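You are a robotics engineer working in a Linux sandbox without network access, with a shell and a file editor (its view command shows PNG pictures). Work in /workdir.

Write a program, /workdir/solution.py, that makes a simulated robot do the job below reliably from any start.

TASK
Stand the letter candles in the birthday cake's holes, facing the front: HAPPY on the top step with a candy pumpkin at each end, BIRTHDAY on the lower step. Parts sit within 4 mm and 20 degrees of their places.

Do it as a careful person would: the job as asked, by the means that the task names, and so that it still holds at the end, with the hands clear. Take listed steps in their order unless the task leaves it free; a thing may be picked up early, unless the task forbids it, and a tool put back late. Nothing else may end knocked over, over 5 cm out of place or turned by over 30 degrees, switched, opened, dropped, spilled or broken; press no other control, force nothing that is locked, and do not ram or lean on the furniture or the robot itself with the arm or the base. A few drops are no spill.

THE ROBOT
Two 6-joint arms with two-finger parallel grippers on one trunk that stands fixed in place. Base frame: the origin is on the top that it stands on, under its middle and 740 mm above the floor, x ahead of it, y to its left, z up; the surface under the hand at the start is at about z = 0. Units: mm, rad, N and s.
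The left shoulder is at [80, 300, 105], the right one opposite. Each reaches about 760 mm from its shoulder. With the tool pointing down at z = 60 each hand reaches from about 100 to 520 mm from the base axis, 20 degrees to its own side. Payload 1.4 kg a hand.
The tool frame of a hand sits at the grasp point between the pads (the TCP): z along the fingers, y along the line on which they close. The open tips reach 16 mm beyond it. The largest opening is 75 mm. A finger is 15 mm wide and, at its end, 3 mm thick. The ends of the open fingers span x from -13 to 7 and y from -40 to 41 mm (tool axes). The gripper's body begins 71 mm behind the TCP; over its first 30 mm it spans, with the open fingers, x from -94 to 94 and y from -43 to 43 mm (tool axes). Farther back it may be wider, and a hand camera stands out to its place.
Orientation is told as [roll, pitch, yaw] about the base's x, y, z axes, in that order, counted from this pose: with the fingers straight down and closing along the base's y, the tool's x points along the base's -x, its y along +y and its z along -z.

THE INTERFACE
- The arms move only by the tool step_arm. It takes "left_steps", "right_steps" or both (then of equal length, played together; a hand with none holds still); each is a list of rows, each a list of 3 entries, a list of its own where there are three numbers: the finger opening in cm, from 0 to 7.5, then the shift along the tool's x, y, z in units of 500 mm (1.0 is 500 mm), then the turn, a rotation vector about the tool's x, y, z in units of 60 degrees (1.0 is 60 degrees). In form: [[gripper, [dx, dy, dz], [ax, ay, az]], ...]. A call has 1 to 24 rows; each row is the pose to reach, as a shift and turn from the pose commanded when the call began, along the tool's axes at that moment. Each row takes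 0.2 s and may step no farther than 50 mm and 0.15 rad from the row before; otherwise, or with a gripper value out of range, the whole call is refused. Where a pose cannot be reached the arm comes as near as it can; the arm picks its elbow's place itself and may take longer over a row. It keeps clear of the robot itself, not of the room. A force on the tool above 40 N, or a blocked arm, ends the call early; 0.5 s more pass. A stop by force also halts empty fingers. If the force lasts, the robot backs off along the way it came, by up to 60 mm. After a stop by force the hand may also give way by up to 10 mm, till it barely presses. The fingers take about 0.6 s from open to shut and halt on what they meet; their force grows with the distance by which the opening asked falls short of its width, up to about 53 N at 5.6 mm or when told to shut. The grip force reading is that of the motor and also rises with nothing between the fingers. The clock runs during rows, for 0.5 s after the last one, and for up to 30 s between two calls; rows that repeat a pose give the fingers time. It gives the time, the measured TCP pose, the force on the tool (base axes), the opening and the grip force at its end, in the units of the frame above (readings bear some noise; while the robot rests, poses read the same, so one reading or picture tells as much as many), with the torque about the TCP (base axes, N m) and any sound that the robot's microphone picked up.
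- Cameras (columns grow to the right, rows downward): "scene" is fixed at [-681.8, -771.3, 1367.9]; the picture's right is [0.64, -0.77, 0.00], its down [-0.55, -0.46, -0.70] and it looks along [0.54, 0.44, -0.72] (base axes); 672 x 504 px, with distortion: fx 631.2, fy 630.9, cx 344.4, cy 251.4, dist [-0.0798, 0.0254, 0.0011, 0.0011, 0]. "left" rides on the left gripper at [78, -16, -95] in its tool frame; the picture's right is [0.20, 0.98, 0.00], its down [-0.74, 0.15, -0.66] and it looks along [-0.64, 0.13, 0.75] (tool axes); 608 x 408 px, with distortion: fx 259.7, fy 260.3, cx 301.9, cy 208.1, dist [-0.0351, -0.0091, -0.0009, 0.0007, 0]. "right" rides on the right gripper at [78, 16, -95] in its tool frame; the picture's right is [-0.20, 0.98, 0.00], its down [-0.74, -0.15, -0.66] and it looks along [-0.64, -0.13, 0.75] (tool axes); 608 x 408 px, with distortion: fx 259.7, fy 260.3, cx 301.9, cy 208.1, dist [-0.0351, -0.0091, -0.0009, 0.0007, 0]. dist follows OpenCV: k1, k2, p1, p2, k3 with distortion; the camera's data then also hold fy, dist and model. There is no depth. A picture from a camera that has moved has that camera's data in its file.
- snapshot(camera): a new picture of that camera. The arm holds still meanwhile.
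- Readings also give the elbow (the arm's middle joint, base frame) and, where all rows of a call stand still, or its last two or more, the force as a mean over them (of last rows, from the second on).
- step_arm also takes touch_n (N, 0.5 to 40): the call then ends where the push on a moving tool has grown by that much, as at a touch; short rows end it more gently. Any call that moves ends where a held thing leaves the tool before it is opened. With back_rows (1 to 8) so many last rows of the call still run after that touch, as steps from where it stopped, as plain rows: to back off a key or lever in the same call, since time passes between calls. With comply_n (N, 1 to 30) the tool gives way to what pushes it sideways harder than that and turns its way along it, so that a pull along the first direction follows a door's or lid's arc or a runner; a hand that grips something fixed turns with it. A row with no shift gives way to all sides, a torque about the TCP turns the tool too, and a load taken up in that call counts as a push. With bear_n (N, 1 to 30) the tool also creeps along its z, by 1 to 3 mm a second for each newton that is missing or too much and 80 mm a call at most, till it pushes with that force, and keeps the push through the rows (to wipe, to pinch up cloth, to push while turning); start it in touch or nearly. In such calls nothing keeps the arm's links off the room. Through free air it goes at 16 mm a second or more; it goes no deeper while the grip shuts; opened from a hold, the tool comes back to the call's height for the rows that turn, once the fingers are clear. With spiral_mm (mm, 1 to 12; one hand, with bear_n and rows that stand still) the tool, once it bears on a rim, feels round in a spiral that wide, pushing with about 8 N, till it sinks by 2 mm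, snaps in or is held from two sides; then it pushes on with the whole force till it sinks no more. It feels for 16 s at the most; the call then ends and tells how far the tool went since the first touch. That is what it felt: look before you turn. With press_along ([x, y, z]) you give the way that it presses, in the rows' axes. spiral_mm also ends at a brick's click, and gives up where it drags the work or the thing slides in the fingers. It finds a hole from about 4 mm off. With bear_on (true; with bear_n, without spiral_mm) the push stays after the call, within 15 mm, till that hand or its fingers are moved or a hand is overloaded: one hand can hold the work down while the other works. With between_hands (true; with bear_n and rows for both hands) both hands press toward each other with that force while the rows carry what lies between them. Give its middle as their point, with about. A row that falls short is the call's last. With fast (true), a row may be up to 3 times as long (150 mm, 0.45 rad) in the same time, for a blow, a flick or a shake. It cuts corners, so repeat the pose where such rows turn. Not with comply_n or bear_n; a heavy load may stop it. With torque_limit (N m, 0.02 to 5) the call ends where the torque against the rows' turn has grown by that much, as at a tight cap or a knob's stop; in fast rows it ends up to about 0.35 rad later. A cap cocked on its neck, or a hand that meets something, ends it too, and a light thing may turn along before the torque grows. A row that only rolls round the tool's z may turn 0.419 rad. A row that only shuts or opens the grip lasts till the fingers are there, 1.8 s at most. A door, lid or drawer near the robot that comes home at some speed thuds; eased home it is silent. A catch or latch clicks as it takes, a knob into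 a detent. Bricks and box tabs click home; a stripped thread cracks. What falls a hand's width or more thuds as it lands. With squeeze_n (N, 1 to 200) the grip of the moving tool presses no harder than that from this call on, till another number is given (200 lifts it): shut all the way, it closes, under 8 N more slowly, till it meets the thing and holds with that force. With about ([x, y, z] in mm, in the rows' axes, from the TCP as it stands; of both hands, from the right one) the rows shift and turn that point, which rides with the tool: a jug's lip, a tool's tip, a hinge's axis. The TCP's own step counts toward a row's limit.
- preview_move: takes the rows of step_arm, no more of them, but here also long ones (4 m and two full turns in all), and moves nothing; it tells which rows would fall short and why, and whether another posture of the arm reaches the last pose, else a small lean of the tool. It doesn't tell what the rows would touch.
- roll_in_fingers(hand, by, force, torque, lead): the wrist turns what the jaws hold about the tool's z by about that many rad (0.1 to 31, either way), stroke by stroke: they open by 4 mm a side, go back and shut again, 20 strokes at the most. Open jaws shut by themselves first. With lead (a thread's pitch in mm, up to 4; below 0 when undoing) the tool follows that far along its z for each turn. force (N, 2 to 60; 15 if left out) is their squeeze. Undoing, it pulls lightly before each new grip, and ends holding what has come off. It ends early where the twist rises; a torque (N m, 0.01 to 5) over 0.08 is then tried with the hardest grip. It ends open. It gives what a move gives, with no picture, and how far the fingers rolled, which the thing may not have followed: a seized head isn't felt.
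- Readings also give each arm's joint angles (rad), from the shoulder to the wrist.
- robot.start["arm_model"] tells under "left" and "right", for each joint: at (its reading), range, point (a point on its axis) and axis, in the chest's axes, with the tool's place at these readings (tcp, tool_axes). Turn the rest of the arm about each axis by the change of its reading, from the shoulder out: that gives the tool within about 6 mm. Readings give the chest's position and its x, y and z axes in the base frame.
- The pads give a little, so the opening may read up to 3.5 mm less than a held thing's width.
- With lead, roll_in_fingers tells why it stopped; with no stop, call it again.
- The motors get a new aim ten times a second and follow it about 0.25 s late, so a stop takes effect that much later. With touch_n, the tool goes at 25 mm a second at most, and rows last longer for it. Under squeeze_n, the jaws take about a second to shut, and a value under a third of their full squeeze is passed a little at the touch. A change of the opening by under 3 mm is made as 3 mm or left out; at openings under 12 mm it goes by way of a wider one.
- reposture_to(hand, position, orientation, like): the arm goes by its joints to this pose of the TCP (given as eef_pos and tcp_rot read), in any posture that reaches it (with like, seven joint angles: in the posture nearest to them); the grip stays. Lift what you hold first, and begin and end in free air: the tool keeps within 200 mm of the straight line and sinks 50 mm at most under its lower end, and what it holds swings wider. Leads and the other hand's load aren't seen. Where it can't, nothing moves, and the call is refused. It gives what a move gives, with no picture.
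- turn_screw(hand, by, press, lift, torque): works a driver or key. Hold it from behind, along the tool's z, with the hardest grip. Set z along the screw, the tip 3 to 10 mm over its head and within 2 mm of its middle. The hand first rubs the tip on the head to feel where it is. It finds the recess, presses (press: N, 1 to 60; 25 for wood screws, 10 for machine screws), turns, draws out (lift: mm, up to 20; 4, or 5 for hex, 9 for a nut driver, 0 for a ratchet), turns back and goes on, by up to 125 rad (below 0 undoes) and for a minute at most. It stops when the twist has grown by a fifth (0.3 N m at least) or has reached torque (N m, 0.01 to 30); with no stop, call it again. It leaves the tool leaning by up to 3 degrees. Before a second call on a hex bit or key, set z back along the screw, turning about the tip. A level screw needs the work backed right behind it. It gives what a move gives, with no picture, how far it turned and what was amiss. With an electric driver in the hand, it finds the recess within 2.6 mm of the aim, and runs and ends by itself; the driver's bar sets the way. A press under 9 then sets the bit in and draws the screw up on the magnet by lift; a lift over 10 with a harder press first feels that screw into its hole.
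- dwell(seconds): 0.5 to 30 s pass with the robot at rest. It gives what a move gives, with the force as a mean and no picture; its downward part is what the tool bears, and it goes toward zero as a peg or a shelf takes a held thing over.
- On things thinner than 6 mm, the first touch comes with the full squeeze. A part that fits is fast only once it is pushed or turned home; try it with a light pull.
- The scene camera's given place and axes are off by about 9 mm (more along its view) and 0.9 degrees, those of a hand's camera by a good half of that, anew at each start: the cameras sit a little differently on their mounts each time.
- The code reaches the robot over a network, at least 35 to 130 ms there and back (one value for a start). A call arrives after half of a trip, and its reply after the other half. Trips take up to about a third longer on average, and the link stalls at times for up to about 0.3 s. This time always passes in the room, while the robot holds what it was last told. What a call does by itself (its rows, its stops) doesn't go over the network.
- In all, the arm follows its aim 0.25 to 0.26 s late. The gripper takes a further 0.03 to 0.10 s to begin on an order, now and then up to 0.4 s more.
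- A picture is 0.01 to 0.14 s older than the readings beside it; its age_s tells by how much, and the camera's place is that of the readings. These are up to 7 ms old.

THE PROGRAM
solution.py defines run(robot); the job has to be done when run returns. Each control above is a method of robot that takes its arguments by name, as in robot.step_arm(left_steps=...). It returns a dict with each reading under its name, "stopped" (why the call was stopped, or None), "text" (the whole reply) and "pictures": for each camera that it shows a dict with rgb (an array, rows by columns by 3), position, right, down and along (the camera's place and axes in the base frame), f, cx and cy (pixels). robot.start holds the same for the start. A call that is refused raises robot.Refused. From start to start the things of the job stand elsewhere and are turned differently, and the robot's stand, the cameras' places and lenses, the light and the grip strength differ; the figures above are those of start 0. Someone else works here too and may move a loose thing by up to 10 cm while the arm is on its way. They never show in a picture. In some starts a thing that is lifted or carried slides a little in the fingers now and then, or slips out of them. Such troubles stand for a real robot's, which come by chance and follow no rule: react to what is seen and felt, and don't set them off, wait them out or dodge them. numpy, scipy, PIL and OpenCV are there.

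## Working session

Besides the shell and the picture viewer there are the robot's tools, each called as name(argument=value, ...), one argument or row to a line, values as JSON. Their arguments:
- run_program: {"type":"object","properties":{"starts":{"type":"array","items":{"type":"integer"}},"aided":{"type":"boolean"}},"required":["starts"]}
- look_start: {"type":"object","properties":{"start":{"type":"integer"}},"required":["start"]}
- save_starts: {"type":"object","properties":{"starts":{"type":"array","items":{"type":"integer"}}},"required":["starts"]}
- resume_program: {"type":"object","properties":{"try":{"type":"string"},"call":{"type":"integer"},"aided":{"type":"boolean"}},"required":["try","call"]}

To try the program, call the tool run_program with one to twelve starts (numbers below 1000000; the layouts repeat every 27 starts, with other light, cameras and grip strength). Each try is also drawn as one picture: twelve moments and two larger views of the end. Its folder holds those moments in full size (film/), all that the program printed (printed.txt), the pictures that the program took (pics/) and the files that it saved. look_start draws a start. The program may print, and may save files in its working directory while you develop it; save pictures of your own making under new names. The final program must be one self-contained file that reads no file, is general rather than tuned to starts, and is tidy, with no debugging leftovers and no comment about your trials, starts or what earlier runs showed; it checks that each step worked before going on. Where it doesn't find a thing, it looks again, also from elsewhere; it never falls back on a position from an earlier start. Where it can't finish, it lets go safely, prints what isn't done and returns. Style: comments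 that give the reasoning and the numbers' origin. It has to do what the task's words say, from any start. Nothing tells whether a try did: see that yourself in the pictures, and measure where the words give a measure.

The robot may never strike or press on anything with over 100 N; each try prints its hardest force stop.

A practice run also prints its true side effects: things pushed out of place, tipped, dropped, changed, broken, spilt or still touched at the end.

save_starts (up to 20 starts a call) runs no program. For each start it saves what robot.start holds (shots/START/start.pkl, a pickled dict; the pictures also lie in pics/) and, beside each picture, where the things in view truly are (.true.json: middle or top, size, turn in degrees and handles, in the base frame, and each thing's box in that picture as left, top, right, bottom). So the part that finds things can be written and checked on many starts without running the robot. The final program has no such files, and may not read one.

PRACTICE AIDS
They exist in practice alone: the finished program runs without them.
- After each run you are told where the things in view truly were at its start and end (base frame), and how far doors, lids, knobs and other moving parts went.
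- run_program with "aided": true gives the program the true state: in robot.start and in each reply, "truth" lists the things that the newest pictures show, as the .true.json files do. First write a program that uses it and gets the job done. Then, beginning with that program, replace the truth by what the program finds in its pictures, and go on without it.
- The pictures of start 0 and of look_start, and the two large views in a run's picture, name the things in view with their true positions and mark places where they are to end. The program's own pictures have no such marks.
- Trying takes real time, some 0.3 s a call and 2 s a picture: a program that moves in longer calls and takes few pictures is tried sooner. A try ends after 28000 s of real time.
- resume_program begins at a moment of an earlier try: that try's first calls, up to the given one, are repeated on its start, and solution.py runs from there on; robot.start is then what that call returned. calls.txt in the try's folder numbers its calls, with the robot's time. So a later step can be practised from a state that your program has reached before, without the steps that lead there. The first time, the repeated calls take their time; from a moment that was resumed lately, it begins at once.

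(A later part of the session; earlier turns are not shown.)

```bash
cd /workdir; cat src/75_things.py src/77_parts.py
```

```text
# --------------------------------------------------------------------------------------
# Finding the fingers, the cake and the blocks in a view
# --------------------------------------------------------------------------------------

CELL = 7.0  # mm, of the top views that are searched
FIELD = np.stack(np.meshgrid(np.arange(-60, 680, CELL), np.arange(-680, 680, CELL), indexing="ij"), -1)
SURPRISE = 30.0  # a chi-square of six degrees of freedom passes this once in 25,000 times
CAMERA = np.zeros(3)


def covers(world, view, but=None):
    """All that may hide something in a view, as (pose in the camera, shape)."""
    tool = inv(view.arm.mount)
    out = [(tool, gripper(view.opening))]
    out += [(view.pose_of(thing), thing.model.shape) for thing in world.things if thing is not but]
    out += [(view.pose_of(part.on) @ part.local, part.kind.bulk)
            for part in world.parts if part.on and but not in (part, part.on)]
    held = view.arm.held
    if held not in (None, but):
        out += [(tool @ held.local, shape) for shape in [held.kind.bulk, POINT]]
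    back = inv(view.camera)
    if but is not None and but is view.arm.other.held:
        return out
    return out + [(back @ T, shape) for T, shape in view.other_arm]


def find_fingers(world, view):
    """The fingers are always in the picture, and tell how the camera sits on its mount."""
    fit = Fit(view, *world.expect(view, None), lambda T: [finger_edges(view.arm.width)])
    if fit.share > 0.7:
        world.record(view, None, fit)


def fit_thing(world, view, thing, guess, spread):
    """Fits the cake or a block by those of its edges that nothing known hides."""
    others = covers(world, view, thing)
    own = [(part.local, part.kind.bulk) for part in world.parts if part.on is thing]
    free = world.free_holes(thing)
    if thing is not world.cake and not thing.inspected:  # any of its holes may hold a letter
        own, free = [(pose(p=hole), Letter.bulk) for hole in thing.model.holes], []

    def edges(T):
        groups = thing.model.edges(inv(T)[:3, 3], free)
        P = apply(T, np.concatenate([group[0] for group in groups]))
        shown = ~hidden(CAMERA, P, others + [(T @ local, shape) for local, shape in own], 1.5)
        ends = np.cumsum([len(group[0]) for group in groups])
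        return [select(group, keep) for group, keep in zip(groups, np.split(shown, ends))]

    return Fit(view, guess, spread, edges)


@functools.cache
def area_kernels(model):
    """For each yaw in steps of 10 degrees, the weights of the model's areas on the search grid."""
    grid = CELL * (np.moveaxis(np.indices((67, 67)), 0, -1) - 33)
    kernels = {}
    for yaw in np.arange(0, model.turn - 0.01, 10 * DEG):
        u, v = np.moveaxis(grid @ rot([0, 0, yaw])[:2, :2], -1, 0)
        layers = kernels[yaw] = {}
        for colour, z, (half, front, back), weight in model.areas:
            inside = np.minimum(half - np.abs(u), np.minimum(v - front, back - v))
            layers[colour, z] = layers.get((colour, z), 0) + weight * np.clip(inside / CELL + 0.5, 0, 1)
    return kernels


def likely_poses(view, model, allowed):
    """Where the model's coloured areas match the picture as seen from above, best first."""
    kernels, back, top_views = area_kernels(model), inv(view.camera), {}
    for colour, z in kernels[0]:
        P = apply(back, np.dstack([FIELD, np.full(FIELD.shape[:2], z)]))
        top_views[colour, z] = sample(view.features[colour], view.px(P)) * view.shows(P)
    score = allowed * np.array([sum(cv2.filter2D(top_views[key], -1, kernel, borderType=cv2.BORDER_CONSTANT)
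                                    for key, kernel in layers.items()) for layers in kernels.values()])
    # Less than 25 cells' worth of a match is hardly a corner of the thing.
    peaks = np.argwhere((score == ndimage.maximum_filter(score, 5, mode="wrap")) & (score > max(25, score.max() / 2)))
    peaks = sorted(peaks, key=lambda peak: -score[tuple(peak)])[:4]
    return [back @ upright(*FIELD[i, j], list(kernels)[k]) for k, i, j in peaks]


def search(world, view, thing, allowed):
    """The best fit of a thing anywhere on the allowed cells, if it leaves no doubt."""
    def refit(guess, size):
        fit = fit_thing(world, view, thing, guess, size ** 2 * spread_of(1, 1, 1, 0.003, 0.003, 0.007))
        if fit.share > 0.4:  # its first rounds may have been led astray, so once more from there
            fit = fit_thing(world, view, thing, fit.T, 25 * spread_of(1, 1, 1, 0.005, 0.005, 0.007))
        return fit

    fits = [refit(guess, 14) for guess in likely_poses(view, thing.model, allowed)]
    if not fits:
        return None
    best = max(fits, key=lambda fit: fit.merit)
    # A fit that is one hole off along the rows meets most edges, too.
    pitch = thing.model.holes[1] - thing.model.holes[0]
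    best = max([best] + [refit(best.T @ pose(p=k * pitch), 5) for k in (-1, 1)], key=lambda fit: fit.merit)
    lean = math.acos(min(1, (view.camera @ best.T)[2, 2]))
    return best if beyond_doubt(best) and lean < 12 * DEG else None


def beyond_doubt(fit):
    """Right fits meet four fifths of their edges or more, and from nearby are good to a millimetre."""
    return fit.met > 50 and fit.share > 0.76 and np.diag(fit.spread)[:3].max() < 1.5 ** 2


def agrees(world, view, thing, fit, slack=0):
    """Whether a fit shows a thing at its place, give or take the covariance slack."""
    T, spread = world.expect(view, thing.place)
    off = six(inv(T) @ fit.T)
    return off @ np.linalg.solve(spread + fit.spread + slack, off) < SURPRISE


def within(place, radius):
    return np.linalg.norm(FIELD - place[:2], axis=-1) < radius


LOOSE = spread_of(2, 2, 1, 0.003, 0.003, 0.02)  # a thing may have been nudged, and the arm has some play
MOVED = spread_of(100, 100, 2, 0.01, 0.01, 1)  # wherever it is put, it stands level on the table


def track(world, view, thing, insist=False):
    """Finds a known thing in a view, also after it was moved. Unless told to insist, it does
    not search for a thing of which little should show."""
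    T, spread = world.expect(view, thing.place)
    fit = fit_thing(world, view, thing, T, spread + LOOSE)
    if fit.seen < 50 and not insist:
        return False
    near = fit.met >= (14 if insist else 35) and agrees(world, view, thing, fit, LOOSE)
    if not near or fit.share < 0.7 or np.diag(spread)[:3].max() > 8 ** 2:
        rival = search(world, view, thing, within(thing.place, 170))  # moved by 100 mm, and the arm's error
        if rival and abs(wrap(yaw_of(inv(T) @ rival.T))) > thing.model.turn / 2:
            rival = fit_thing(world, view, thing, rival.T @ upright(0, 0, math.pi), spread + LOOSE)
        if rival and agrees(world, view, thing, rival, MOVED):
            fit = rival
        elif not (insist and near and fit.share > 0.55 and np.diag(spread)[:3].max() < 4 ** 2):
            return False  # else it is known well enough to put the missing edges down to glare
    if not agrees(world, view, thing, fit):
        if not beyond_doubt(fit):
            return False
        thing.place = world.new_place(view.camera @ fit.T)
    view.found[thing] = fit
    world.record(view, thing.place, fit)
    return True


def discover(world, view):
    """Searches a view for the cake and for blocks that are not known yet."""
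    for thing in [world.cake] * (world.cake.place is None) + [Thing(Block)]:
        allowed = np.ones(FIELD.shape[:2], bool)
        for known in world.things:
            allowed &= ~within(known.place, 170)
        fit = search(world, view, thing, allowed)
        if fit:
            thing.place = world.new_place(view.camera @ fit.T)
            view.found[thing] = fit
            world.record(view, thing.place, fit)
            if thing is not world.cake:
                world.blocks.append(thing)


# --------------------------------------------------------------------------------------
# Finding the candles and the pumpkins
# --------------------------------------------------------------------------------------

def patch(image, corner, size):
    return sample(image, corner + np.indices(size[::-1]).transpose(1, 2, 0)[..., ::-1])


def resemblance(view, kind, T, reach):
    """How well a part at the pose T, give or take reach pixels, covers the pixels of its colour
    and no others (0 to 1), and the ray to its middle where it does so best."""
    shape, colour = kind.pieces[0]
    uv = view.px(apply(T, np.concatenate(shape.solids)))
    corner = np.floor(uv.min(axis=0)).astype(int) - 3
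    size = np.ceil(uv.max(axis=0)).astype(int) + 4 - corner
    drawn = cv2.GaussianBlur(view.silhouette(T, shape, corner, size), (0, 0), 0.6)
    seen = patch(view.features[colour], corner - reach, size + 2 * reach)
    both = 2 * cv2.matchTemplate(seen, drawn, cv2.TM_CCORR)
    _, score, _, shift = cv2.minMaxLoc(both / (both + cv2.matchTemplate(seen, drawn, cv2.TM_SQDIFF) + 1e-6))
    return score, view.rays([view.px(apply(T, kind.middle)) + shift - reach])[0]


def onto_level(T, ray, height):
    """Where a ray from the camera meets a level of a thing at the pose T, in the thing's frame."""
    back = inv(T)
    way = back[:3, :3] @ ray
    return back[:3, 3] + way * (height - back[2, 3]) / way[2]


def in_sight(world, view, P, but=None):
    return view.shows(P) & ~hidden(CAMERA, P, covers(world, view, but))


YAWS = np.arange(24) * 15 * DEG


def recognise(world, views, thing, spot, names):
    """Which of the named parts stands about a spot on a thing: (kind, its foot's place, the
    evidence for each yaw), or None."""
    corners = spot + box((-8, 8), (-8, 8), (5, 30))
    views = [view for view in views if thing in view.found
             and in_sight(world, view, apply(view.pose_of(thing), corners)).all()]
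    views = sorted(views, key=lambda view: np.linalg.norm(apply(view.pose_of(thing), spot)))[:4]
    best, most = None, 0.0
    for kind in map(KINDS.get, names):
        evidence, places, top = np.zeros(len(YAWS)), [], 0.0
        for view in views:
            T = view.pose_of(thing)
            middle = apply(T, spot + kind.middle)
            scale = view.focal[0] / middle[2]  # pixels to the millimetre
            reach = round(16 * scale)  # a part may stand beside its hole
            around = patch(view.features[kind.pieces[0][1]], view.px(middle) - 2 * reach, np.array([4 * reach] * 2))
            if around.sum() < 120 * scale ** 2:  # the thinnest letter covers twice that many square mm
                continue
            yaws = YAWS[:1 if kind is Pumpkin else 12 if kind.symmetric else 24]
            scores, rays = zip(*[resemblance(view, kind, T @ pose(rot([0, 0, yaw]), spot), reach) for yaw in yaws])
            foot = onto_level(T, rays[np.argmax(scores)], spot[2] + kind.middle[2]) - kind.middle
            if max(scores) > 0.7 and np.linalg.norm(foot - spot) < 20 and world.is_free(thing, foot):
                evidence += scale * np.maximum(np.resize(scores, len(YAWS)) - 0.5, 0)
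                top = max(top, *scores)
                places.append(foot)
        if top > 0.78 and evidence.max() > most:
            best, most = (kind, np.median(places, axis=0), evidence), evidence.max()
    return best


def likeliest_yaw(evidence, front=0.0):
    """The peak of the evidence, between the steps of YAWS. Of two equal ones, that nearer to front."""
    k = (evidence * (1 + 0.02 * np.sign(np.cos(YAWS - front)))).argmax()
    before, top, after = evidence[[k - 1, k, (k + 1) % len(YAWS)]]
    return YAWS[k] + 7.5 * DEG * np.clip((before - after) / (before - 2 * top + after - 1e-9), -1, 1)


def inspect(world, views, thing):
    """Adds the missing parts that stand in a thing's holes."""
    found = [(hole, recognise(world, views, thing, thing.seat(hole)[:3, 3], world.missing))
             for hole in world.free_holes(thing)]
    found = [(hole, *result) for hole, result in found if result]
    # Letters on one block mostly face one way. That settles those that look alike from both sides.
    common = sum((evidence - np.roll(evidence, 12) for _, _, _, evidence in found), np.zeros(len(YAWS)))
    for hole, kind, foot, evidence in sorted(found, key=lambda result: -result[3].max()):
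        if kind.name in world.missing:
            seat = thing.seat(hole, likeliest_yaw(evidence, np.angle(common @ np.exp(1j * YAWS))))
            beside = np.linalg.norm(foot - seat[:3, 3]) > 6
            world.parts.append(Part(kind, thing, pose(seat[:3, :3], foot) if beside else seat))
    thing.inspected = True


def find_strays(world, views, block):
    """Adds the missing parts that stand anywhere else on a block."""
    for spot in box(range(-105, 106, 21), range(-63, 64, 21), [Block.holes[0, 2]]):
        result = world.is_free(block, spot) and recognise(world, views, block, spot, world.missing)
        if result:
            kind, foot, evidence = result
            world.parts.append(Part(kind, block, pose(rot([0, 0, likeliest_yaw(evidence)]), foot)))


def part_edges(view, T, pieces, others):
    """The edges that show of a part at the pose T. pieces are its (shape, colour)."""
    eye, groups = inv(T)[:3, 3], []
    for shape, colour in pieces:
        group = shape.creases(eye) if shape is FOOT else shape.outline(eye, 2 * np.linalg.norm(eye) / view.focal[0])
        own = [(T, other) for other, _ in pieces if other is not shape]
        P = apply(T, group[0])
        groups.append(select(group + (colour,), ~hidden(CAMERA, P, others, 0.3) & ~hidden(CAMERA, P, own, -0.1)))
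    return groups


def confirm(world, view, part, turn=8 * DEG):
    """Checks that a standing part is where it is thought to be, and refines its pose.
    turn is how far its yaw may be off."""
    kind, T, others = part.kind, view.pose_of(part.on), covers(world, view, part)
    play = 1.0 if part.hole is not None and part.on in view.found else 4.0
    spread = spread_of(play, play, 1.5, 1.5 * DEG, 1.5 * DEG, 1e-4 if kind is Pumpkin else turn)
    fits = [Fit(view, T @ part.local @ upright(0, 0, yaw), spread,
                lambda guess: part_edges(view, guess, kind.pieces, others))
            for yaw in [0] + [math.pi] * (not kind.symmetric)]
    overlaps = [resemblance(view, kind, fit.T, 2)[0] if fit.met else 0.0 for fit in fits]
    # Seen edge on, a letter and its mirror image match about as well, so edges and area must agree.
    mirrored = int(fits[-1].merit > fits[0].merit + 30 and overlaps[-1] > overlaps[0] + 0.01)
    fit, overlap = fits[mirrored], overlaps[mirrored]
    DBG("confirm", view, part, fit, mirrored)
    # Yellow and brown make weak edges against the wood, but still fill their outline.
    if fit.met < 12 or fit.share < (0.35 if overlap > 0.75 else 0.55):
        return False
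    part.local = inv(T) @ fit.T
    return True


def bell(offsets, spread):
    """The normal density, up to a factor, of offsets (... x n) with the covariance spread."""
    return np.exp(-0.5 * np.sum(offsets @ np.linalg.inv(spread) * offsets, axis=-1))


PADS = np.array([0.0, 0.0, 10.0])  # their middle, in the tool frame
STEPS = np.arange(-19, 19.1, 0.5)  # mm; a letter's top lies 19 mm over the pads' middle
GRID = np.stack(np.meshgrid(STEPS, STEPS), -1).astype(np.float32)


class Hold:
    """The odds for how a part sits in the fingers. The flat pads let it turn about their middle and
    shift between them, and nothing else. The hand's own camera sees it edge on, which leaves
    the turn open; the other hand's camera sees its face, but small. Together they settle it."""

    TURNS = np.arange(-33, 33.1, 1.5) * DEG

    def __init__(self, part):
        self.part, self.taken = part, part.local
        self.odds = self.around(2 * DEG, 2.0)  # how well a part's pose is known when it is taken

    def around(self, turn, shift, down=0.0):
        odds = np.multiply.outer(bell(self.TURNS[:, None], spread_of(turn)),
                                 bell(GRID - (0, down), spread_of(shift, shift)))
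        return odds / odds.sum()

    def local(self, turn, x=0.0, z=0.0):
        return pose(rot([0, turn, 0]), PADS + (x, 0, z)) @ pose(p=-PADS) @ self.taken

    def matches(self, world, view, tool):
        """For each turn and each shift of GRID across the line of sight, how many pixels of the
        part's edges lie on edges of the picture. Also the shift that a move of the tool makes."""
        kind, foot = self.part.kind, self.taken[:3, 3]
        pieces = kind.pieces + [(pale, None) for pale in kind.pale]
        others = covers(world, view, self.part) + [(tool, gripper(round(kind.thickness)))]
        scale = view.focal[0] / apply(tool, foot)[2]
        edges = {colour: -2.5 * np.dstack(np.gradient(view.features[colour])[::-1]) if colour else view.grain
                 for _, colour in pieces}  # each is 1 on a sharp edge
        table = np.zeros(self.odds.shape)
        for turn, scores in zip(self.TURNS, table):
            T = tool @ self.local(turn)
            for P, along, outward, colour in part_edges(view, T, pieces, others):
                if len(P):
                    uv, J, across = view.normals(T, P, along, outward)
                    length = np.minimum(np.linalg.norm(np.einsum("nij,nj->ni", J[..., :3], along), axis=1), 1.5)
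                    if not colour:
                        across = np.c_[across[:, 0] ** 2 - across[:, 1] ** 2, 2 * across.prod(axis=1)]
                    seen = sample(edges[colour], uv[:, None] + scale * GRID.reshape(-1, 2))
                    # An edge that isn't there counts a fifth against.
                    met = np.einsum("nsk,nk->s", seen, length[:, None] * across).reshape(scores.shape)
                    scores += met - 0.2 * length.sum()
        return table, view.motion(tool, foot[None])[1][0, :, :3] / scale

    def weigh(self, table, J, spread):
        """Takes in a view's table of matches, given the covariance of the tool's place in that view."""
        kernel = bell(GRID, J @ spread @ J.T + spread_of(0.3, 0.3))
        at = (GRID @ J[:, [0, 2]].T - STEPS[0]) * 2
        likelihood = np.exp(table - table.max())
        for odds, layer in zip(self.odds, likelihood):
            odds *= np.maximum(sample(cv2.filter2D(layer, -1, kernel), at), 0) + 1e-7
        self.odds /= self.odds.sum()

    def update(self, world, own, side, tool, spread):
        """Takes in a view from each hand. tool is the tool's pose in the second, spread the covariance
        of its place. Sets the part's pose in the fingers, and gives how far the tool is truly off
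        that place (in its own axes), and how far the spike's tip may be from where it seems."""
        # It may have slid meanwhile: mostly a little, at times nearly out of the fingers.
        self.odds = 0.96 * self.odds + 0.03 * self.around(20 * DEG, 3.5) + 0.01 * self.around(10 * DEG, 5.0, 12.0)
        # Points along an edge err together, so each counts for less than one unit of log odds.
        table, J = self.matches(world, own, inv(own.arm.mount))
        self.weigh(table / 2, J, spread_of(0.5, 0.5, 0.5))
        table, J = self.matches(world, side, tool)
        table /= 1.2
        self.weigh(table, J, spread)

        turns = self.odds.sum(axis=(1, 2))
        near = np.abs(self.TURNS - self.TURNS[ndimage.uniform_filter1d(turns, 3).argmax()]) < 5 * DEG
        turn = np.average(self.TURNS[near], weights=turns[near])
        shift = np.average(GRID.reshape(-1, 2), axis=0, weights=self.odds[near].sum(axis=0).ravel())
        self.part.local = self.local(turn, *shift)
        left, seen = GRID - J[:, [0, 2]] @ shift, J @ spread @ J.T + spread_of(0.3, 0.3)
        layer = table[np.abs(self.TURNS - turn).argmin()]
        weights = np.exp(layer - layer.max()) * bell(left, seen) + 1e-12
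        left = np.average(left.reshape(-1, 2), axis=0, weights=weights.ravel())
        doubt = np.linalg.norm(self.part.kind.middle - TIP) / 2 * math.sqrt(turns @ (self.TURNS - turn) ** 2)
        DBG("hold", turn, shift, doubt, left)
        return spread @ J.T @ np.linalg.solve(seen, left), doubt


def sight(world, own, side, thing):
    """From a view of each hand: the thing's pose as the carrying arm has to take it for its next
    short move, and how far the spike's tip may be from where it seems."""
    guess, spread = world.expect(own, thing.place)
    # The watcher vouches that the thing stands in its place, so here even a few edges are of use.
    near, far = own.found.get(thing) or fit_thing(world, own, thing, guess, spread + LOOSE), side.found[thing]
    here, first = (near.T, near.spread) if near.share > 0.5 else (guess, spread + LOOSE)
    tool = inv(own.arm.mount @ here)  # in the thing's frame
    lever = adjoint(inv(tool @ pose(p=own.arm.hold.taken[:3, 3])))[:3]
    spread = lever @ (first + far.spread) @ lever.T + np.eye(3)  # and 1 mm for the camera's mount
    off, doubt = own.arm.hold.update(world, own, side, far.T @ tool, spread)
    return own.camera @ inv(own.arm.mount) @ pose(p=-off) @ inv(tool), doubt
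```

```bash
cd /workdir; cat src/80_plan.py
```

```text
# --------------------------------------------------------------------------------------
# Planning: what is in the way, paths, and which grips take a part to its hole
# --------------------------------------------------------------------------------------

HOVER = SPIKE + 13  # the lift at which a spike, or the fingers' ends, are well clear
MARGIN = 18.0  # on long moves the tool cuts corners and trails its command by half of that
TILTS = np.array([0, 8, 14, 20, 26, 32, 38]) * DEG
# The robot's camera pole and the arms' pedestals
POSTS = Shape([turned([(52, 0), (52, 50)], 8), turned([(35, 0), (35, 500)], 8)]
              + [turned([(55, 0), (55, 140)], 8) + (60, y, 0) for y in (300, -300)], 25)


class Room:
    """Everything that an arm must not touch, but for one part. limbs are those of the other arm.
    The robot stops by itself up to 16 mm from its posts and 43 mm from the other arm, so these
    get a wider berth, or a share of it."""

    def __init__(self, world, without=None, limbs=(), share=1.0):
        self.failed = world.failed
        standing = [(thing.pose, thing.model.shape, 0) for thing in world.things]
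        # The instruction card stands behind the things and leans back by 30 degrees.
        self.rear = max([apply(T, shape.points)[:, 0].max() for T, shape, _ in standing], default=300)
        standing += [(np.eye(4), POSTS, 16 * share)] + [(T, shape, 34 * share) for T, shape in limbs]
        self.large = [(inv(T), shape, berth) for T, shape, berth in standing]
        standing += [(part.pose, part.kind.bulk, 0) for part in world.parts if part is not without and part.on]
        self.points = np.concatenate([apply(T, shape.points) for T, shape, _ in standing])
        self.berths = np.concatenate([np.full(len(shape.points), berth) for _, shape, berth in standing])

    def clearance(self, T, shape):
        own = apply(T, shape.points)
        gaps = [own[:, 2].min(), (self.rear - own[:, 0] + own[:, 2] * math.tan(30 * DEG)).min() + 20]
        gaps += [thing.distance(apply(back, own)).min() - berth for back, thing, berth in self.large]
        near = np.maximum(own.min(axis=0) - self.points, self.points - own.max(axis=0)).max(axis=1) < 30 + self.berths
        if near.any():
            gaps.append((shape.distance(apply(inv(T), self.points[near])) - self.berths[near]).min())
        return min(gaps)

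    def clearance_of(self, arm, q):
        """From the forearm on; the upper arm stays over its own pedestal."""
        return min(self.clearance(T, shape) for T, shape in arm.body(q)[1:])


def lowest(arm, q):
    """The height of the lowest point of the hand and its load."""
    return min(apply(T, shape.points)[:, 2].min() for T, shape in arm.body(q)[2:])


def way_up(arm, q, height):
    """Postures about 5 mm apart, from q until the hand and its load are MARGIN over a height.
    The tool rises straight while the wrist allows it. Then the shoulder lifts it, or the elbow
    where that would draw the wrist too near the turret."""
    way = [q]
    while len(way) < 70 and lowest(arm, q) < height + MARGIN:
        tool = arm.kin.tool(q)
        if arm.spare(raised(tool, 5)) > min(0.03, arm.spare(tool) - 0.003):
            q = arm.kin.angles(raised(tool, 5))
        else:
            q = q - 0.015 * np.eye(6)[1 if arm.kin.radius(q) > 80 else 2]
        way.append(q)
    return np.array(way)


def stages(arm, tool, height):
    """Tool poses on the way up from one to over a height, closer together at the low end."""
    way = way_up(arm, arm.reach(tool), height)
    return [arm.kin.tool(way[k]) for k in np.unique(np.minimum([1, 2, 4, 7, 11, 16, 22, 30, 70], len(way) - 1))]


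def path_to(room, arm, goal):
    """Up, across and down again, or None. The way across lies over the height of the decorated
    cake everywhere, since things may be moved meanwhile."""
    start = arm.true_angles()
    up, down = way_up(arm, start, Cake.height), way_up(arm, goal, Cake.height)

    def free(path, end):
        needed = min(MARGIN, room.clearance_of(arm, end)) - MARGIN / 2
        return all(room.clearance_of(arm, q) > needed for q in path)

    if not (free(up[::3], start) and free(down[::3], goal)):
        return None
    tighter = min(up[-1], down[-1], key=lambda q: room.clearance_of(arm, q))
    swing, straight = np.linspace(up[-1], down[-1], 121), arm.kin.between(up[-1], down[-1], 121)
    arch = np.outer(np.sin(np.linspace(0, math.pi, 121)), (0, 0.6, 0.5, 0, 0, 0))
    for rise in (0, 0.1, 0.2, 0.35):
        for across in (swing - rise * arch, straight - rise * arch):
            if all(lowest(arm, q) > Cake.height + MARGIN / 2 and arm.kin.radius(q) > 40 for q in across[::4]) \
                    and free(across[::4], tighter):
                return np.r_[up, across, down[::-1]]
    return None


def grip(kind, turn, tilt):
    """The tool's pose in a standing part's frame: the fingers close on its two faces (turn 0 or
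    pi), and lean along them with the camera going down. The pads' middle is 10 mm past the TCP."""
    return pose(rot([0, 0, turn]) @ DOWN @ rot([0, -tilt, 0]), kind.middle) @ pose(p=(0, 0, -10))


def open_for(kind):
    """Room for the tool's error on each side, with the fingers still clear of the next row of holes."""
    return round(kind.thickness + 15)


def grip_cost(room, arm, kind, tool):
    """How awkward it is to take or leave a part with this tool pose; infinite if it can't be done."""
    spare = min(arm.spare(T) for T in (tool, raised(tool, HOVER)))
    if spare < 0.02:
        return math.inf
    gap = min(room.clearance(tool, hand(round(opening), arm.side)) for opening in (kind.thickness, open_for(kind)))
    if gap < 2:
        return math.inf
    # A move costs 10. As much is added near a joint's end, for a narrow gap, or where a try failed.
    failures = sum(max(0, 20 - apart(tool, other)) for other in room.failed)
    return 60 * max(0, 0.12 - spare) + 1.2 * max(0, 8 - gap) + failures


def next_move(world, part, hole):
    """The best route of a part to a hole of the cake (with None, to any free hole): its cost and
    its first move (arm, grip, thing, the part's pose on that thing). Where no single grip serves
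    at both ends, the part is stood in a free hole on the way, at any yaw, and taken anew: twice
    at the most."""
    room, kind, known = Room(world, part), part.kind, {}
    yaws = np.arange(-5, 7) * 30 * DEG

    def costs(T, grips):
        for arm, grasp, _ in grips:
            tool = T @ grasp
            key = arm, (tool.round(2) + 0).tobytes()
            if key not in known:
                known[key] = grip_cost(room, arm, kind, tool)
            yield known[key]

    def table(stops, grips):
        return np.array([list(costs(thing.pose @ seat, grips)) for thing, seat in stops])

    def best(stops, onward):
        total = table(stops, firsts) + [price for _, _, price in firsts] + onward[:, None]
        stop, first = np.unravel_index(total.argmin(), total.shape)
        return total[stop, first], (*firsts[first][:2], *stops[stop])

    # At about 20 degrees the hand's camera sees the spike, and the fingers stand clear of neighbours.
    grips = [(arm, grip(kind, turn, tilt), 10 + 8 * abs(tilt - 20 * DEG))
             for arm in world.arms for turn in (yaws if kind is Pumpkin else (0, math.pi)) for tilt in TILTS]
    firsts = [(arm, inv(part.local), 10.0) for arm in world.arms if arm.held is part] \
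        or [(arm, grasp, price + cost) for (arm, grasp, price), cost in zip(grips, costs(part.pose, grips))
            if cost < math.inf]
    if not firsts:
        return math.inf, None
    stops = [(thing, thing.seat(index, yaw))
             for thing in world.things for index in world.free_holes(thing, part) for yaw in yaws
             # In another of its own holes it would seem to be set out of its order.
             if thing is not world.cake or index == hole or WANTED[index] != kind.name]
    extra = np.array([0 if thing is world.cake else 3 for thing, _ in stops])  # blocks have narrower holes
    if hole is None:
        return best(stops, extra)
    # A pumpkin is round, so it may arrive at any yaw. A letter stands askew only to save moves.
    turns, skews = (yaws, np.abs(yaws)) if kind is Pumpkin else (np.array([0, 6, -6, 12, -12]) * DEG,
                                                                 np.array([0, 6, 6, 30, 30]))
    goals = [(world.cake, world.cake.seat(hole, yaw)) for yaw in turns]
    direct = best(goals, skews)
    if direct[0] < 21:  # two moves never cost less
        return direct
    at_stop, prices = table(stops, grips), np.array([price for _, _, price in grips])
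    onward = extra + (at_stop + prices + (table(goals, grips) + skews[:, None]).min(axis=0)).min(axis=1)
    onward = np.minimum(onward, extra + (at_stop + prices + (at_stop + onward[:, None]).min(axis=0)).min(axis=1))
    return min(direct, best(stops, onward), key=lambda route: route[0])


def in_place(world, part, hole):
    """Of the 20 degrees that a letter may be turned, 4 are left for the error of measuring it."""
    return (part.on is world.cake and part.kind.name == WANTED[hole] and part.hole == hole
            and (part.kind is Pumpkin or abs(yaw_of(part.local)) < 16 * DEG))


def filled(world, hole):
    return any(in_place(world, part, hole) for part in world.parts)


def choose_move(world, hole):
    """The next move toward filling a hole, as (part, arm, grip, thing, pose), or None."""
    name = WANTED[hole]
    spare = [arm.held for arm in world.arms if arm.held] or [
        part for part in world.parts
        if part.kind.name == name and not any(in_place(world, part, other) for other in ORDER)
        and world.slips[part.on, part.kind] < 2]  # one that stays behind twice is stuck, and is not forced
    later = [other for other in ORDER if WANTED[other] == name and other != hole and not filled(world, other)]
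    routes = []
    for part in spare:
        cost, move = next_move(world, part, hole)
        if len(spare) == 2 and later and cost < math.inf:
            # Its twin must get to the other hole later, when the cake has few holes left to stop at.
            future, twin = copy.copy(world), spare[1 - spare.index(part)]
            future.parts = [Part(KINDS[WANTED[other]], world.cake, world.cake.seat(other))
                            for other in ORDER[:ORDER.index(later[0])]]
            cost += min(next_move(future, twin, later[0])[0], 150)
        DBG("route", hole, part, cost)
        routes.append((cost, part, move))
    cost, part, move = min(routes, key=lambda route: route[0], default=(math.inf, None, None))
    DBG("move", hole, part, cost, move)
    return (part, *move) if cost < math.inf else None


def posture(arm, bearing, radius, z, lean, roll):
    """From the TCP's bearing (degrees, outward), radius and height, and the tool's lean and roll."""
    turret = rot([0, 0, arm.side * bearing * DEG])
    return arm.kin.angles(pose(turret @ rot([0, -lean * DEG, 0]) @ rot([0, 0, arm.side * roll * DEG]) @ DOWN,
                               np.r_[arm.kin.base, z] + radius * turret[:, 0]))


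@functools.cache
def postures_to_look(arm):
    """A spread of postures with room at every joint, and the base's pose in the camera at each."""
    postures = [posture(arm, *stand) for stand in itertools.product(
        range(-100, 76, 10), range(130, 620, 50), (130, 190, 250), range(5, 66, 15), range(-120, 121, 30))]
    postures = [q for q in postures if arm.kin.spare(q) > 0.12 and q[1] > -35 * DEG]
    return np.array(postures), np.array([inv(arm.kin.tool(q) @ arm.given_mount) for q in postures])


def lookouts(room, arm, points, face, tried, screens):
    """Postures, as (worth, posture, the camera's place), that show the points large and nearly
    along +-face past the screens, well away from the places that were tried. Best first."""
    postures, backs = postures_to_look(arm)
    P = np.einsum("nij,kj->nki", backs[:, :3, :3], points) + backs[:, None, :3, 3]
    x, y = P[..., 0] / P[..., 2], P[..., 1] / P[..., 2]
    # Well inside the picture, and off the wedge that the shut fingers fill below its middle
    shown = (P[..., 2] > 0) & (np.abs(x) < 0.9) & (np.abs(y) < 0.58) & (y < 1.2 * np.abs(x) - 0.18)
    far = np.linalg.norm(P, axis=2)
    along = np.abs(np.einsum("nij,j,nki->nk", backs[:, :3, :3], face, P)) / far
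    worth = shown * (0.4 + along) / np.maximum(far, 190)
    eyes = -np.einsum("nij,ni->nj", backs[:, :3, :3], backs[:, :3, 3])
    for eye in tried:
        worth *= np.clip(np.linalg.norm(eyes - eye, axis=1, keepdims=True) / 120, 0, 1)
    options = []
    for k in np.argsort(-worth.mean(axis=1))[:1500]:
        options.sort(key=lambda option: -option[0])
        while options and options[0][0] >= worth[k].mean():
            yield options.pop(0)
        seen = np.mean(worth[k] * ~hidden(eyes[k], points, screens)) * np.mean(shown[k])
        if seen > 0 and room.clearance_of(arm, postures[k]) > MARGIN + 7:
            options.append((seen, postures[k], eyes[k]))
    yield from options
```

```bash
cd /workdir; cat src/90_job.py; cat dev/dbg.py dev/wrap.py
```

```text
# --------------------------------------------------------------------------------------
# Going about and looking
# --------------------------------------------------------------------------------------

# Postures as the TCP's bearing (degrees, outward), radius and height, the lean and the roll.
# The first sweep shows the top in front of the robot; the second shows it from elsewhere.
SWEEPS = [[(35, 230, 220, 19, -100), (-5, 210, 220, 19, -60), (-35, 230, 220, 19, -10), (-58, 280, 220, 19, 35)],
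          [(60, 260, 260, 30, -70), (15, 260, 260, 35, -10), (-20, 300, 260, 25, 20), (-45, 200, 260, 35, 0)]]


def travel(world, arm, q, shares=(1.0, 0.6, 0.2)):
    """Goes to a posture if there is a free way, with the widest berth to the robot that leaves one."""
    for share in shares:
        path = path_to(Room(world, limbs=arm.other.body(arm.other.true_angles()), share=share), arm, q)
        if path is not None:
            arm.follow(path)
            return True
    return False


def parking(arm):
    """A posture high up on its own side, clear of the cake and of the other arm."""
    return posture(arm, *SWEEPS[0][0])


def park(world, arm):
    return np.abs(arm.true_angles() - parking(arm)).max() < 0.2 or travel(world, arm, parking(arm))


def go(world, arm, q):
    """Goes to a posture with the other arm out of the way."""
    if not park(world, arm.other):
        park(world, arm)
        park(world, arm.other)
    if not (travel(world, arm, q, [1.0]) or park(world, arm) and travel(world, arm, q)):
        raise Trouble(f"the {arm.name} arm finds no free way")


def look(world, arm, at=None):
    """Takes a picture and finds the known things in it, above all the one that it is aimed at."""
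    view = arm.look()
    for thing in sorted(world.things, key=lambda thing: thing is not at):
        track(world, view, thing, insist=thing is at)
    DBG("look", view)
    return view


def sweep(world, stands):
    """Both arms search the table from these postures."""
    views = []
    for arm, stand in itertools.product(world.arms, stands):
        with contextlib.suppress(Trouble):
            go(world, arm, posture(arm, *stand))
            views.append(look(world, arm))
            discover(world, views[-1])
    return views


def views_of(world, thing, points):
    """Views of points on a thing, along the way that the letters on it face, each from a new place."""
    tried = []
    for _ in range(6):
        screens = [(other.pose, other.model.shape) for other in world.things]
        options = [(*option, arm) for arm in world.arms if not arm.held for option in itertools.islice(
            lookouts(Room(world, limbs=arm.other.body(parking(arm.other))), arm,
                     apply(thing.pose, points), thing.pose[:3, 1], tried, screens), 1)]
        if not options:
            return
        _, q, eye, arm = max(options, key=lambda option: option[0])
        tried.append(eye)
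        arm.opening = 0  # shut fingers hide less
        with contextlib.suppress(Trouble):
            go(world, arm, q)
            view = look(world, arm, thing)
            if thing in view.found:
                yield view


def find_parts(world, views):
    """Looks at the blocks and the cake, from up to three places each, till no part is missing."""
    tours = {thing: views_of(world, thing, thing.model.holes + 20 * UP) for thing in world.things[::-1]}
    for _ in range(3):
        for thing, tour in tours.items():
            if world.missing:
                views += itertools.islice(tour, 1)
                inspect(world, views, thing)
        for block in world.blocks:
            find_strays(world, views, block)
    DBG("survey", world)


def survey(world, robot):
    """Finds the cake, the blocks and all parts; from other places too, if one sweep leaves any missing."""
    views = [View(arm, robot.start["pictures"][arm.name]) for arm in world.arms]
    for view in views:
        find_fingers(world, view)
        discover(world, view)
    for arm in world.arms:
        arm.anchor()
        arm.opening = 0
        park(world, arm)
    for stands in SWEEPS:
        if world.missing or world.cake.place is None:
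            views += sweep(world, stands)
            find_parts(world, views)
    if world.cake.place is None:
        raise Trouble("the cake was not found")


def overlook(world, arm, thing, tool):
    """Goes over a tool pose, above all that may stand on the thing, and looks."""
    top = stages(arm, tool, thing.model.height)[-1]
    # Drawn back toward the camera's side as far as it has risen, the hand keeps the thing in sight.
    back = tool[:3, 0] * (1, 1, 0) * min(top[2, 3] - tool[2, 3], 90) / np.linalg.norm(tool[:2, 0])
    room = Room(world)
    for share in (1, 0.6, 0.3, 0):
        T = pose(p=share * back) @ raised(tool, HOVER)
        if arm.spare(T) > 0.05 or share == 0:
            q = way_up(arm, arm.reach(T), thing.model.height)[-1]
            if room.clearance_of(arm, q) > MARGIN - 1:
                break
    go(world, arm, q)
    return look(world, arm, thing)


def watch(world, arm, thing, seat, tried):
    """Brings the other hand's camera to where it sees the held part's face and spike over a seat."""
    watcher, tool = arm.other, thing.pose @ seat @ inv(arm.held.local)
    watcher.opening = 0
    hover = raised(tool, SPIKE)
    postures = [arm.true_angles(), arm.reach(tool), way_up(arm, arm.reach(tool), thing.model.height)[-1]]
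    room = Room(world, limbs=[solid for q in postures for solid in arm.body(q)])
    screens = [(other.pose, other.model.shape) for other in world.things] + arm.body(arm.reach(hover))[:3]
    screens += [(part.pose, part.kind.bulk) for part in world.parts if part.on]
    points = apply(hover @ arm.held.local, [(0, 0, -21), (0, 0, -17), (0, 0, -10), (-11, 0, 2), (11, 0, 2)])
    for _, q, eye in itertools.islice(lookouts(room, watcher, points, tool[:3, 1], tried, screens), 12):
        if travel(world, watcher, q, [1.0]):
            tried.append(eye)
            DBG("watch", np.linalg.norm(eye - points[0]), eye)
            if thing in look(world, watcher, thing).found:
                return True
    return False


# --------------------------------------------------------------------------------------
# The job
# --------------------------------------------------------------------------------------

def seen_pose(view, thing):
    """A thing's pose for the next short move: as this view shows it, with the arm's error in it."""
    return view.camera @ view.pose_of(thing)


def squared(local, grasp):
    """The pads centre a part between them and turn it flat to them: its pose in the tool then."""
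    across = local[:3, :3] @ grasp[:3, 1]
    return pose(rot(np.cross(across, (0, 1, 0))) @ local[:3, :3], local[:3, 3] * (1, 0, 1))


def take(world, part, arm, grasp):
    """Grips a standing part and draws it straight up out of its hole."""
    kind, thing, planned = part.kind, part.on, part.pose
    height, pads = thing.model.height, apply(inv(grasp), kind.middle)

    def located(view):
        if not confirm(world, view, part):
            world.parts.remove(part)
            raise Trouble(f"the {kind.name} does not show where it stood")
        if apart(part.pose, planned) > 15 or grip_cost(Room(world, part), arm, kind, part.pose @ grasp) == math.inf:
            raise Trouble(f"the {kind.name} stands otherwise than planned")
        return seen_pose(view, thing) @ part.local

    arm.opening = open_for(kind)
    place = located(overlook(world, arm, thing, planned @ grasp))
    # A second look, with the fingers' ends just over the part, tells that nothing was moved meanwhile.
    for T in stages(arm, raised(place @ grasp, HOVER), height)[::-1][:-1] + [raised(place @ grasp, HOVER)]:
        arm.steer(T, pads, 2.0, tries=2)
    place = located(look(world, arm, thing))
    tool = place @ grasp
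    for T in stages(arm, tool, height)[3::-1]:
        arm.steer(T, pads, 2.0, tries=2)
    arm.steer(tool, pads, 0.8)
    arm.fingers(0)
    local = inv(arm.tool()) @ place
    DBG("closed", arm, _MISS, local)
    if not arm.grips(kind):
        arm.fingers(open_for(kind))
        raise Trouble(f"the fingers did not close on the {kind.name}")
    part.on, part.local, arm.held = None, squared(local, grasp), part
    arm.hold = Hold(part)
    for T in stages(arm, tool, height):
        arm.steer(T, pads, 2.0, tries=2)


def sink(arm, tool, depth):
    """Lets the spike down from the mouth of its hole, and tells whether it got to the bottom. It ends
    3 mm short, and the part drops the rest, so that the hand never presses on the cake."""
    for height in np.linspace(depth - 5, 3, 5):
        arm.steer(raised(tool, height), apply(arm.held.local, TIP), 2.0, tries=1)
        DBG("sink", round(height), arm.push)
        # Friction alone reads up to 4.5 N on the way down, and each millimetre of a blocked step adds 1.5 N.
        if arm.push > 5.5:
            return height < 7
    return True


def insert(world, arm, thing, seat):
    """Brings the held part's spike into a hole in steps, and checks its tip from both hands after
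    each, as the icing must not be pricked. Gives the tool's pose with the part in its seat."""
    part, planned = arm.held, thing.pose @ seat @ inv(arm.held.local)
    depth, tried = SPIKE - thing.model.seat, []
    base = seen_pose(overlook(world, arm, thing, planned), thing)

    def aim():
        if apart(thing.pose @ seat @ inv(part.local), planned) > 15:
            raise Trouble(f"the {thing.model.name} has been moved, or the {part.kind.name} has slid")
        return base @ seat @ inv(part.local)

    aim()
    if not watch(world, arm, thing, seat, tried):
        raise Trouble(f"the {arm.other.name} hand finds no place to watch from")
    gap = 22  # from the tip down to the hole's rim; at first as much as a part can slide and still be held
    for T in stages(arm, raised(aim(), depth + gap), thing.model.height)[::-1][:-2]:
        arm.steer(T, apply(part.local, TIP), 2.0, tries=2)
    for count in range(12):
        for height in [2] * (gap < 0) + [gap]:  # friction swerves the tool most as it sets off
            arm.steer(raised(aim(), depth + height), apply(part.local, TIP), MOUTH / 4)
        own, side = look(world, arm, thing), look(world, arm.other, thing)
        if thing not in side.found:
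            raise Trouble(f"the {thing.model.name} is out of sight")
        DBG("pair", world, own, side, part, thing, seat)
        before = part.local
        base, doubt = sight(world, own, side, thing)
        miss = np.linalg.norm(apply(inv(base @ seat) @ arm.tool() @ part.local, TIP)[:2])
        DBG("down", gap, _MISS, apply(inv(base @ seat) @ arm.tool() @ part.local, TIP) + (0, 0, thing.model.seat), doubt, arm.push)
        # The tip is aimed from 5 mm over the rim, then checked 2 mm inside it. Where the sight of it
        # leaves doubt, the other hand tries another place. The demand eases a little with each try.
        if apart(before, part.local) > 7:  # it has slid: its odds start afresh, at a safe height
            arm.hold, gap = Hold(part), max(gap, 12)
        elif gap < 0 and miss < 0.85 * MOUTH and sink(arm, aim(), depth):
            return aim()
        elif not (gap == 5 and doubt > 1.4 and len(tried) < 3 and watch(world, arm, thing, seat, tried)):
            gap = -2 if gap == 5 and miss < (0.45 + 0.02 * count) * MOUTH else 5
    raise Trouble(f"the {part.kind.name} could not be lined up with its hole")


def put(world, arm, thing, seat):
    """Stands the held part in a hole, and checks that it shows there once the hand is away."""
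    part = arm.held
    tool, tip = insert(world, arm, thing, seat), apply(part.local, TIP)
    part.on, part.local, arm.held = thing, seat, None
    arm.fingers(open_for(part.kind))
    for T in stages(arm, tool, thing.model.height)[1:]:
        arm.steer(T, tip, 3.0, tries=1)
    views = itertools.chain([look(world, arm.other, thing)],
                            itertools.islice(views_of(world, thing, apply(seat, box((-8, 8), (0,), (5, 30)))), 2))
    if not any(confirm(world, view, part, 3 * DEG) for view in views):
        world.parts.remove(part)
        raise Trouble(f"the {part.kind.name} does not show in its hole")


def recover(world, known):
    """After a trouble: both arms go up and away, and what has been lost sight of is looked for."""
    for arm in world.arms:
        if arm.held and not arm.grips(arm.held.kind):
            world.parts.remove(arm.held)
            arm.held = None
    withdraw(world)
    if len(world.parts) < known:
        find_parts(world, [])


def withdraw(world):
    """Parks both arms, the lower one first, and twice over in case one was in the other's way."""
    for arm in sorted(world.arms, key=lambda arm: lowest(arm, arm.true_angles())) * 2:
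        with contextlib.suppress(Trouble):
            park(world, arm)


def carry_out(world, part, arm, grasp, thing, seat):
    """One move of a part. If it fails, the next plan shuns the pose at which it did."""
    known, source, aim = len(world.parts), part.on, None
    try:
        if not arm.held:
            aim = part.pose @ grasp
            take(world, part, arm, grasp)
        aim = thing.pose @ seat @ grasp
        put(world, arm, thing, seat)
    except Trouble as trouble:
        print(f"Trying again: {trouble}")
        world.failed.append(aim)
        world.slips[source, part.kind] += arm.held is part and not arm.grips(part.kind)
        recover(world, known)


def lay_down(world, arm):
    """The last resort for a part that no hole takes: it is let go just over a clear spot of the table.
    The table is sure to reach only as far to the sides as the blocks stand."""
    room = Room(world, limbs=arm.other.body(parking(arm.other)))
    spots = [posture(arm, bearing, radius, 80, 19, roll) for bearing in range(-90, 46, 15)
             for radius in (150, 200, 250) for roll in (-90, 0, 90)]
    spots = [q for q in spots if arm.kin.spare(q) > 0.1 and abs(arm.kin.tool(q)[1, 3]) < 400]
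    go(world, arm, max(spots, key=lambda q: room.clearance_of(arm, q)))
    arm.steer(raised(arm.tool(), 3 - lowest(arm, arm.true_angles())), PADS, 3.0, tries=2)
    world.parts.remove(arm.held)
    arm.held = None
    arm.fingers(50)


def fill(world, hole):
    """Fills one hole of the cake if it can, and ends with empty hands. A route takes three moves at the most."""
    for _ in range(8):
        move = not filled(world, hole) and choose_move(world, hole)
        if not move:
            break
        carry_out(world, *move)
    for arm in world.arms * 3:  # a part that can't get to its hole goes into any free one
        cost, move = next_move(world, arm.held, None) if arm.held else (math.inf, None)
        if cost < math.inf:
            carry_out(world, arm.held, *move)
    for arm in world.arms:
        if arm.held:
            lay_down(world, arm)


def check(world):
    """Looks at the cake from the front till each part on it has shown in its place."""
    unseen = [part for part in world.parts if part.on is world.cake]
    for view in itertools.islice(views_of(world, world.cake, Cake.holes + 20 * UP), 4):
        unseen = [part for part in unseen if not confirm(world, view, part, 3 * DEG)]
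        if not unseen:
            return
    world.parts = [part for part in world.parts if part not in unseen]


def run(robot):
    world = World([Arm(robot, name) for name in ("left", "right")])
    try:
        survey(world, robot)
        for _ in range(2):  # a second round for what the check finds amiss
            for hole in ORDER:
                fill(world, hole)
            check(world)
            find_parts(world, [])
            if all(filled(world, hole) for hole in ORDER):
                break
    except Trouble as trouble:
        print(f"Stopped: {trouble}")
    withdraw(world)
    undone = [f"{WANTED[hole]} ({'top' if hole < 7 else 'lower'} step)" for hole in ORDER if not filled(world, hole)]
    print("Not done: " + ", ".join(undone) if undone else "All 15 parts stand in their holes.")


# ---- development output
np.set_printoptions(precision=1,suppress=True,linewidth=200)
_NOTES=[]; _MISS=np.zeros(3)
def _n(): return len(REC.log)-1 if 'REC' in globals() else 0
def DBG(what,*a):
    if what=='look':
        v,=a; v.call=_n(); print(f'[{_n()}] look',v.arm.name,' '.join(f"{t.model.name}:{f.met}/{f.seen}@{t.place[0]:.0f},{t.place[1]:.0f},{t.place[2]/DEG:.0f}" for t,f in v.found.items()))
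        _NOTES.append(dict(what='look',call=_n(),arm=v.arm.name,mount=v.arm.mount,camera=v.camera,opening=v.opening,found={t.model.name:f.T for t,f in v.found.items()},held=v.arm.held and (v.arm.held.kind.name,v.arm.held.local)))
    elif what=='confirm':
        v,p,f,mir=a; print(f'    confirm {"FLIPPED " if mir else ""}{p.kind.name} {f.met}/{f.seen}',f.moved[:3],f.moved[3:]/DEG)
        _NOTES.append(dict(what='confirm',call=v.call,kind=p.kind.name,T=f.T,mount=v.arm.mount,opening=v.opening))
    elif what=='hold':
        turn,shift,doubt,left=a; print(f'      hold turn {turn/DEG:.1f} shift',shift,'left',left,end=' ')
    elif what=='route': pass
    elif what=='steer': _MISS[:]=a[0]
    elif what=='second': print(f'[{_n()}]  second',a[0],a[1],a[2][:3],a[2][3:]/DEG)
    elif what=='survey':
        w,=a; print('parts',' '.join(f'{p.kind.name}{p.hole}/{yaw_of(p.local)/DEG:.0f}' for p in w.parts),'places',len(w.places))
        for m in w.arms: print(m.name,m.errors[:6]/DEG,m.errors[6:9],m.errors[9:]/DEG)
    elif what=='move':
        hole,p,cost,mv=a
        print(f'[{_n()}] MOVE hole {hole} {p.kind.name} cost {cost:.1f}',*((mv[0].name,'tilt %.0f'%(math.acos(min(1,-mv[1][2,2]))/DEG),mv[2].model.name,mv[3][:3,3],round(yaw_of(mv[3])/DEG)) if mv else ())) if p else print("no route to",hole)
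    elif what=='closed':
        m,miss,before=a; print(f'[{_n()}]  closed width {m.width} miss',miss,'y %.1f'%before[1,3])
    elif what=='pair':
        w,own,side,p,th,seat=a
        def vs(v): return dict(call=v.call,arm=v.arm.name,mount=v.arm.mount,camera=v.camera,opening=v.opening,cast=v.cast,other=[T for T,_ in v.other_arm],expect=w.expect(v,th.place),fit=(v.found[th].T,v.found[th].spread) if th in v.found else None,poses=[v.pose_of(t) for t in w.things])
        _NOTES.append(dict(what='pair',call=own.call,own=vs(own),side=vs(side),kind=p.kind.name,local=p.local,seat=seat,thing=w.things.index(th),places=[t.place.copy() for t in w.things],parts=[(q.kind.name,w.things.index(q.on),q.local) for q in w.parts if q.on]))
    elif what=='hover': print('    hover shift',a[2])
    elif what=='down': print(f'[{_n()}] h{a[0]:.0f} steer',a[1],'tip',a[2],f'doubt {a[3]:.1f} F',a[4])
    else: print(f'[{_n()}]',what,*a)


# ---- development wrapper
import pickle as _pickle, traceback as _tb, time as _time
class _Rec:
    def __init__(s,r): s._r=r; s.start=r.start; s.log=[('start',{},s._strip(r.start))]
    def _strip(s,r):
        r=dict(r); r['pictures']={k:{a:b for a,b in v.items() if a!='rgb'} for k,v in (r.get('pictures') or {}).items()}; return r
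    def __getattr__(s,n):
        f=getattr(s._r,n)
        def g(**k):
            try: r=f(**k)
            except Exception as e:
                s.log.append((n,k,'refused '+str(e))); raise
            s.log.append((n,k,s._strip(r))); return r
        return g if n!='Refused' else f
_run=run
def run(robot):
    global REC
    REC=_Rec(robot); t=_time.time()
    try: _run(REC)
    except Exception: print(_tb.format_exc())
    finally:
        _pickle.dump(REC.log,open('log.pkl','wb')); _pickle.dump(_NOTES,open('notes.pkl','wb')); print('calls',len(REC.log),'real',round(_time.time()-t),'cpu',round(_time.process_time()),'peak MB',__import__('resource').getrusage(0).ru_maxrss//1024); print(' '*2600)
```

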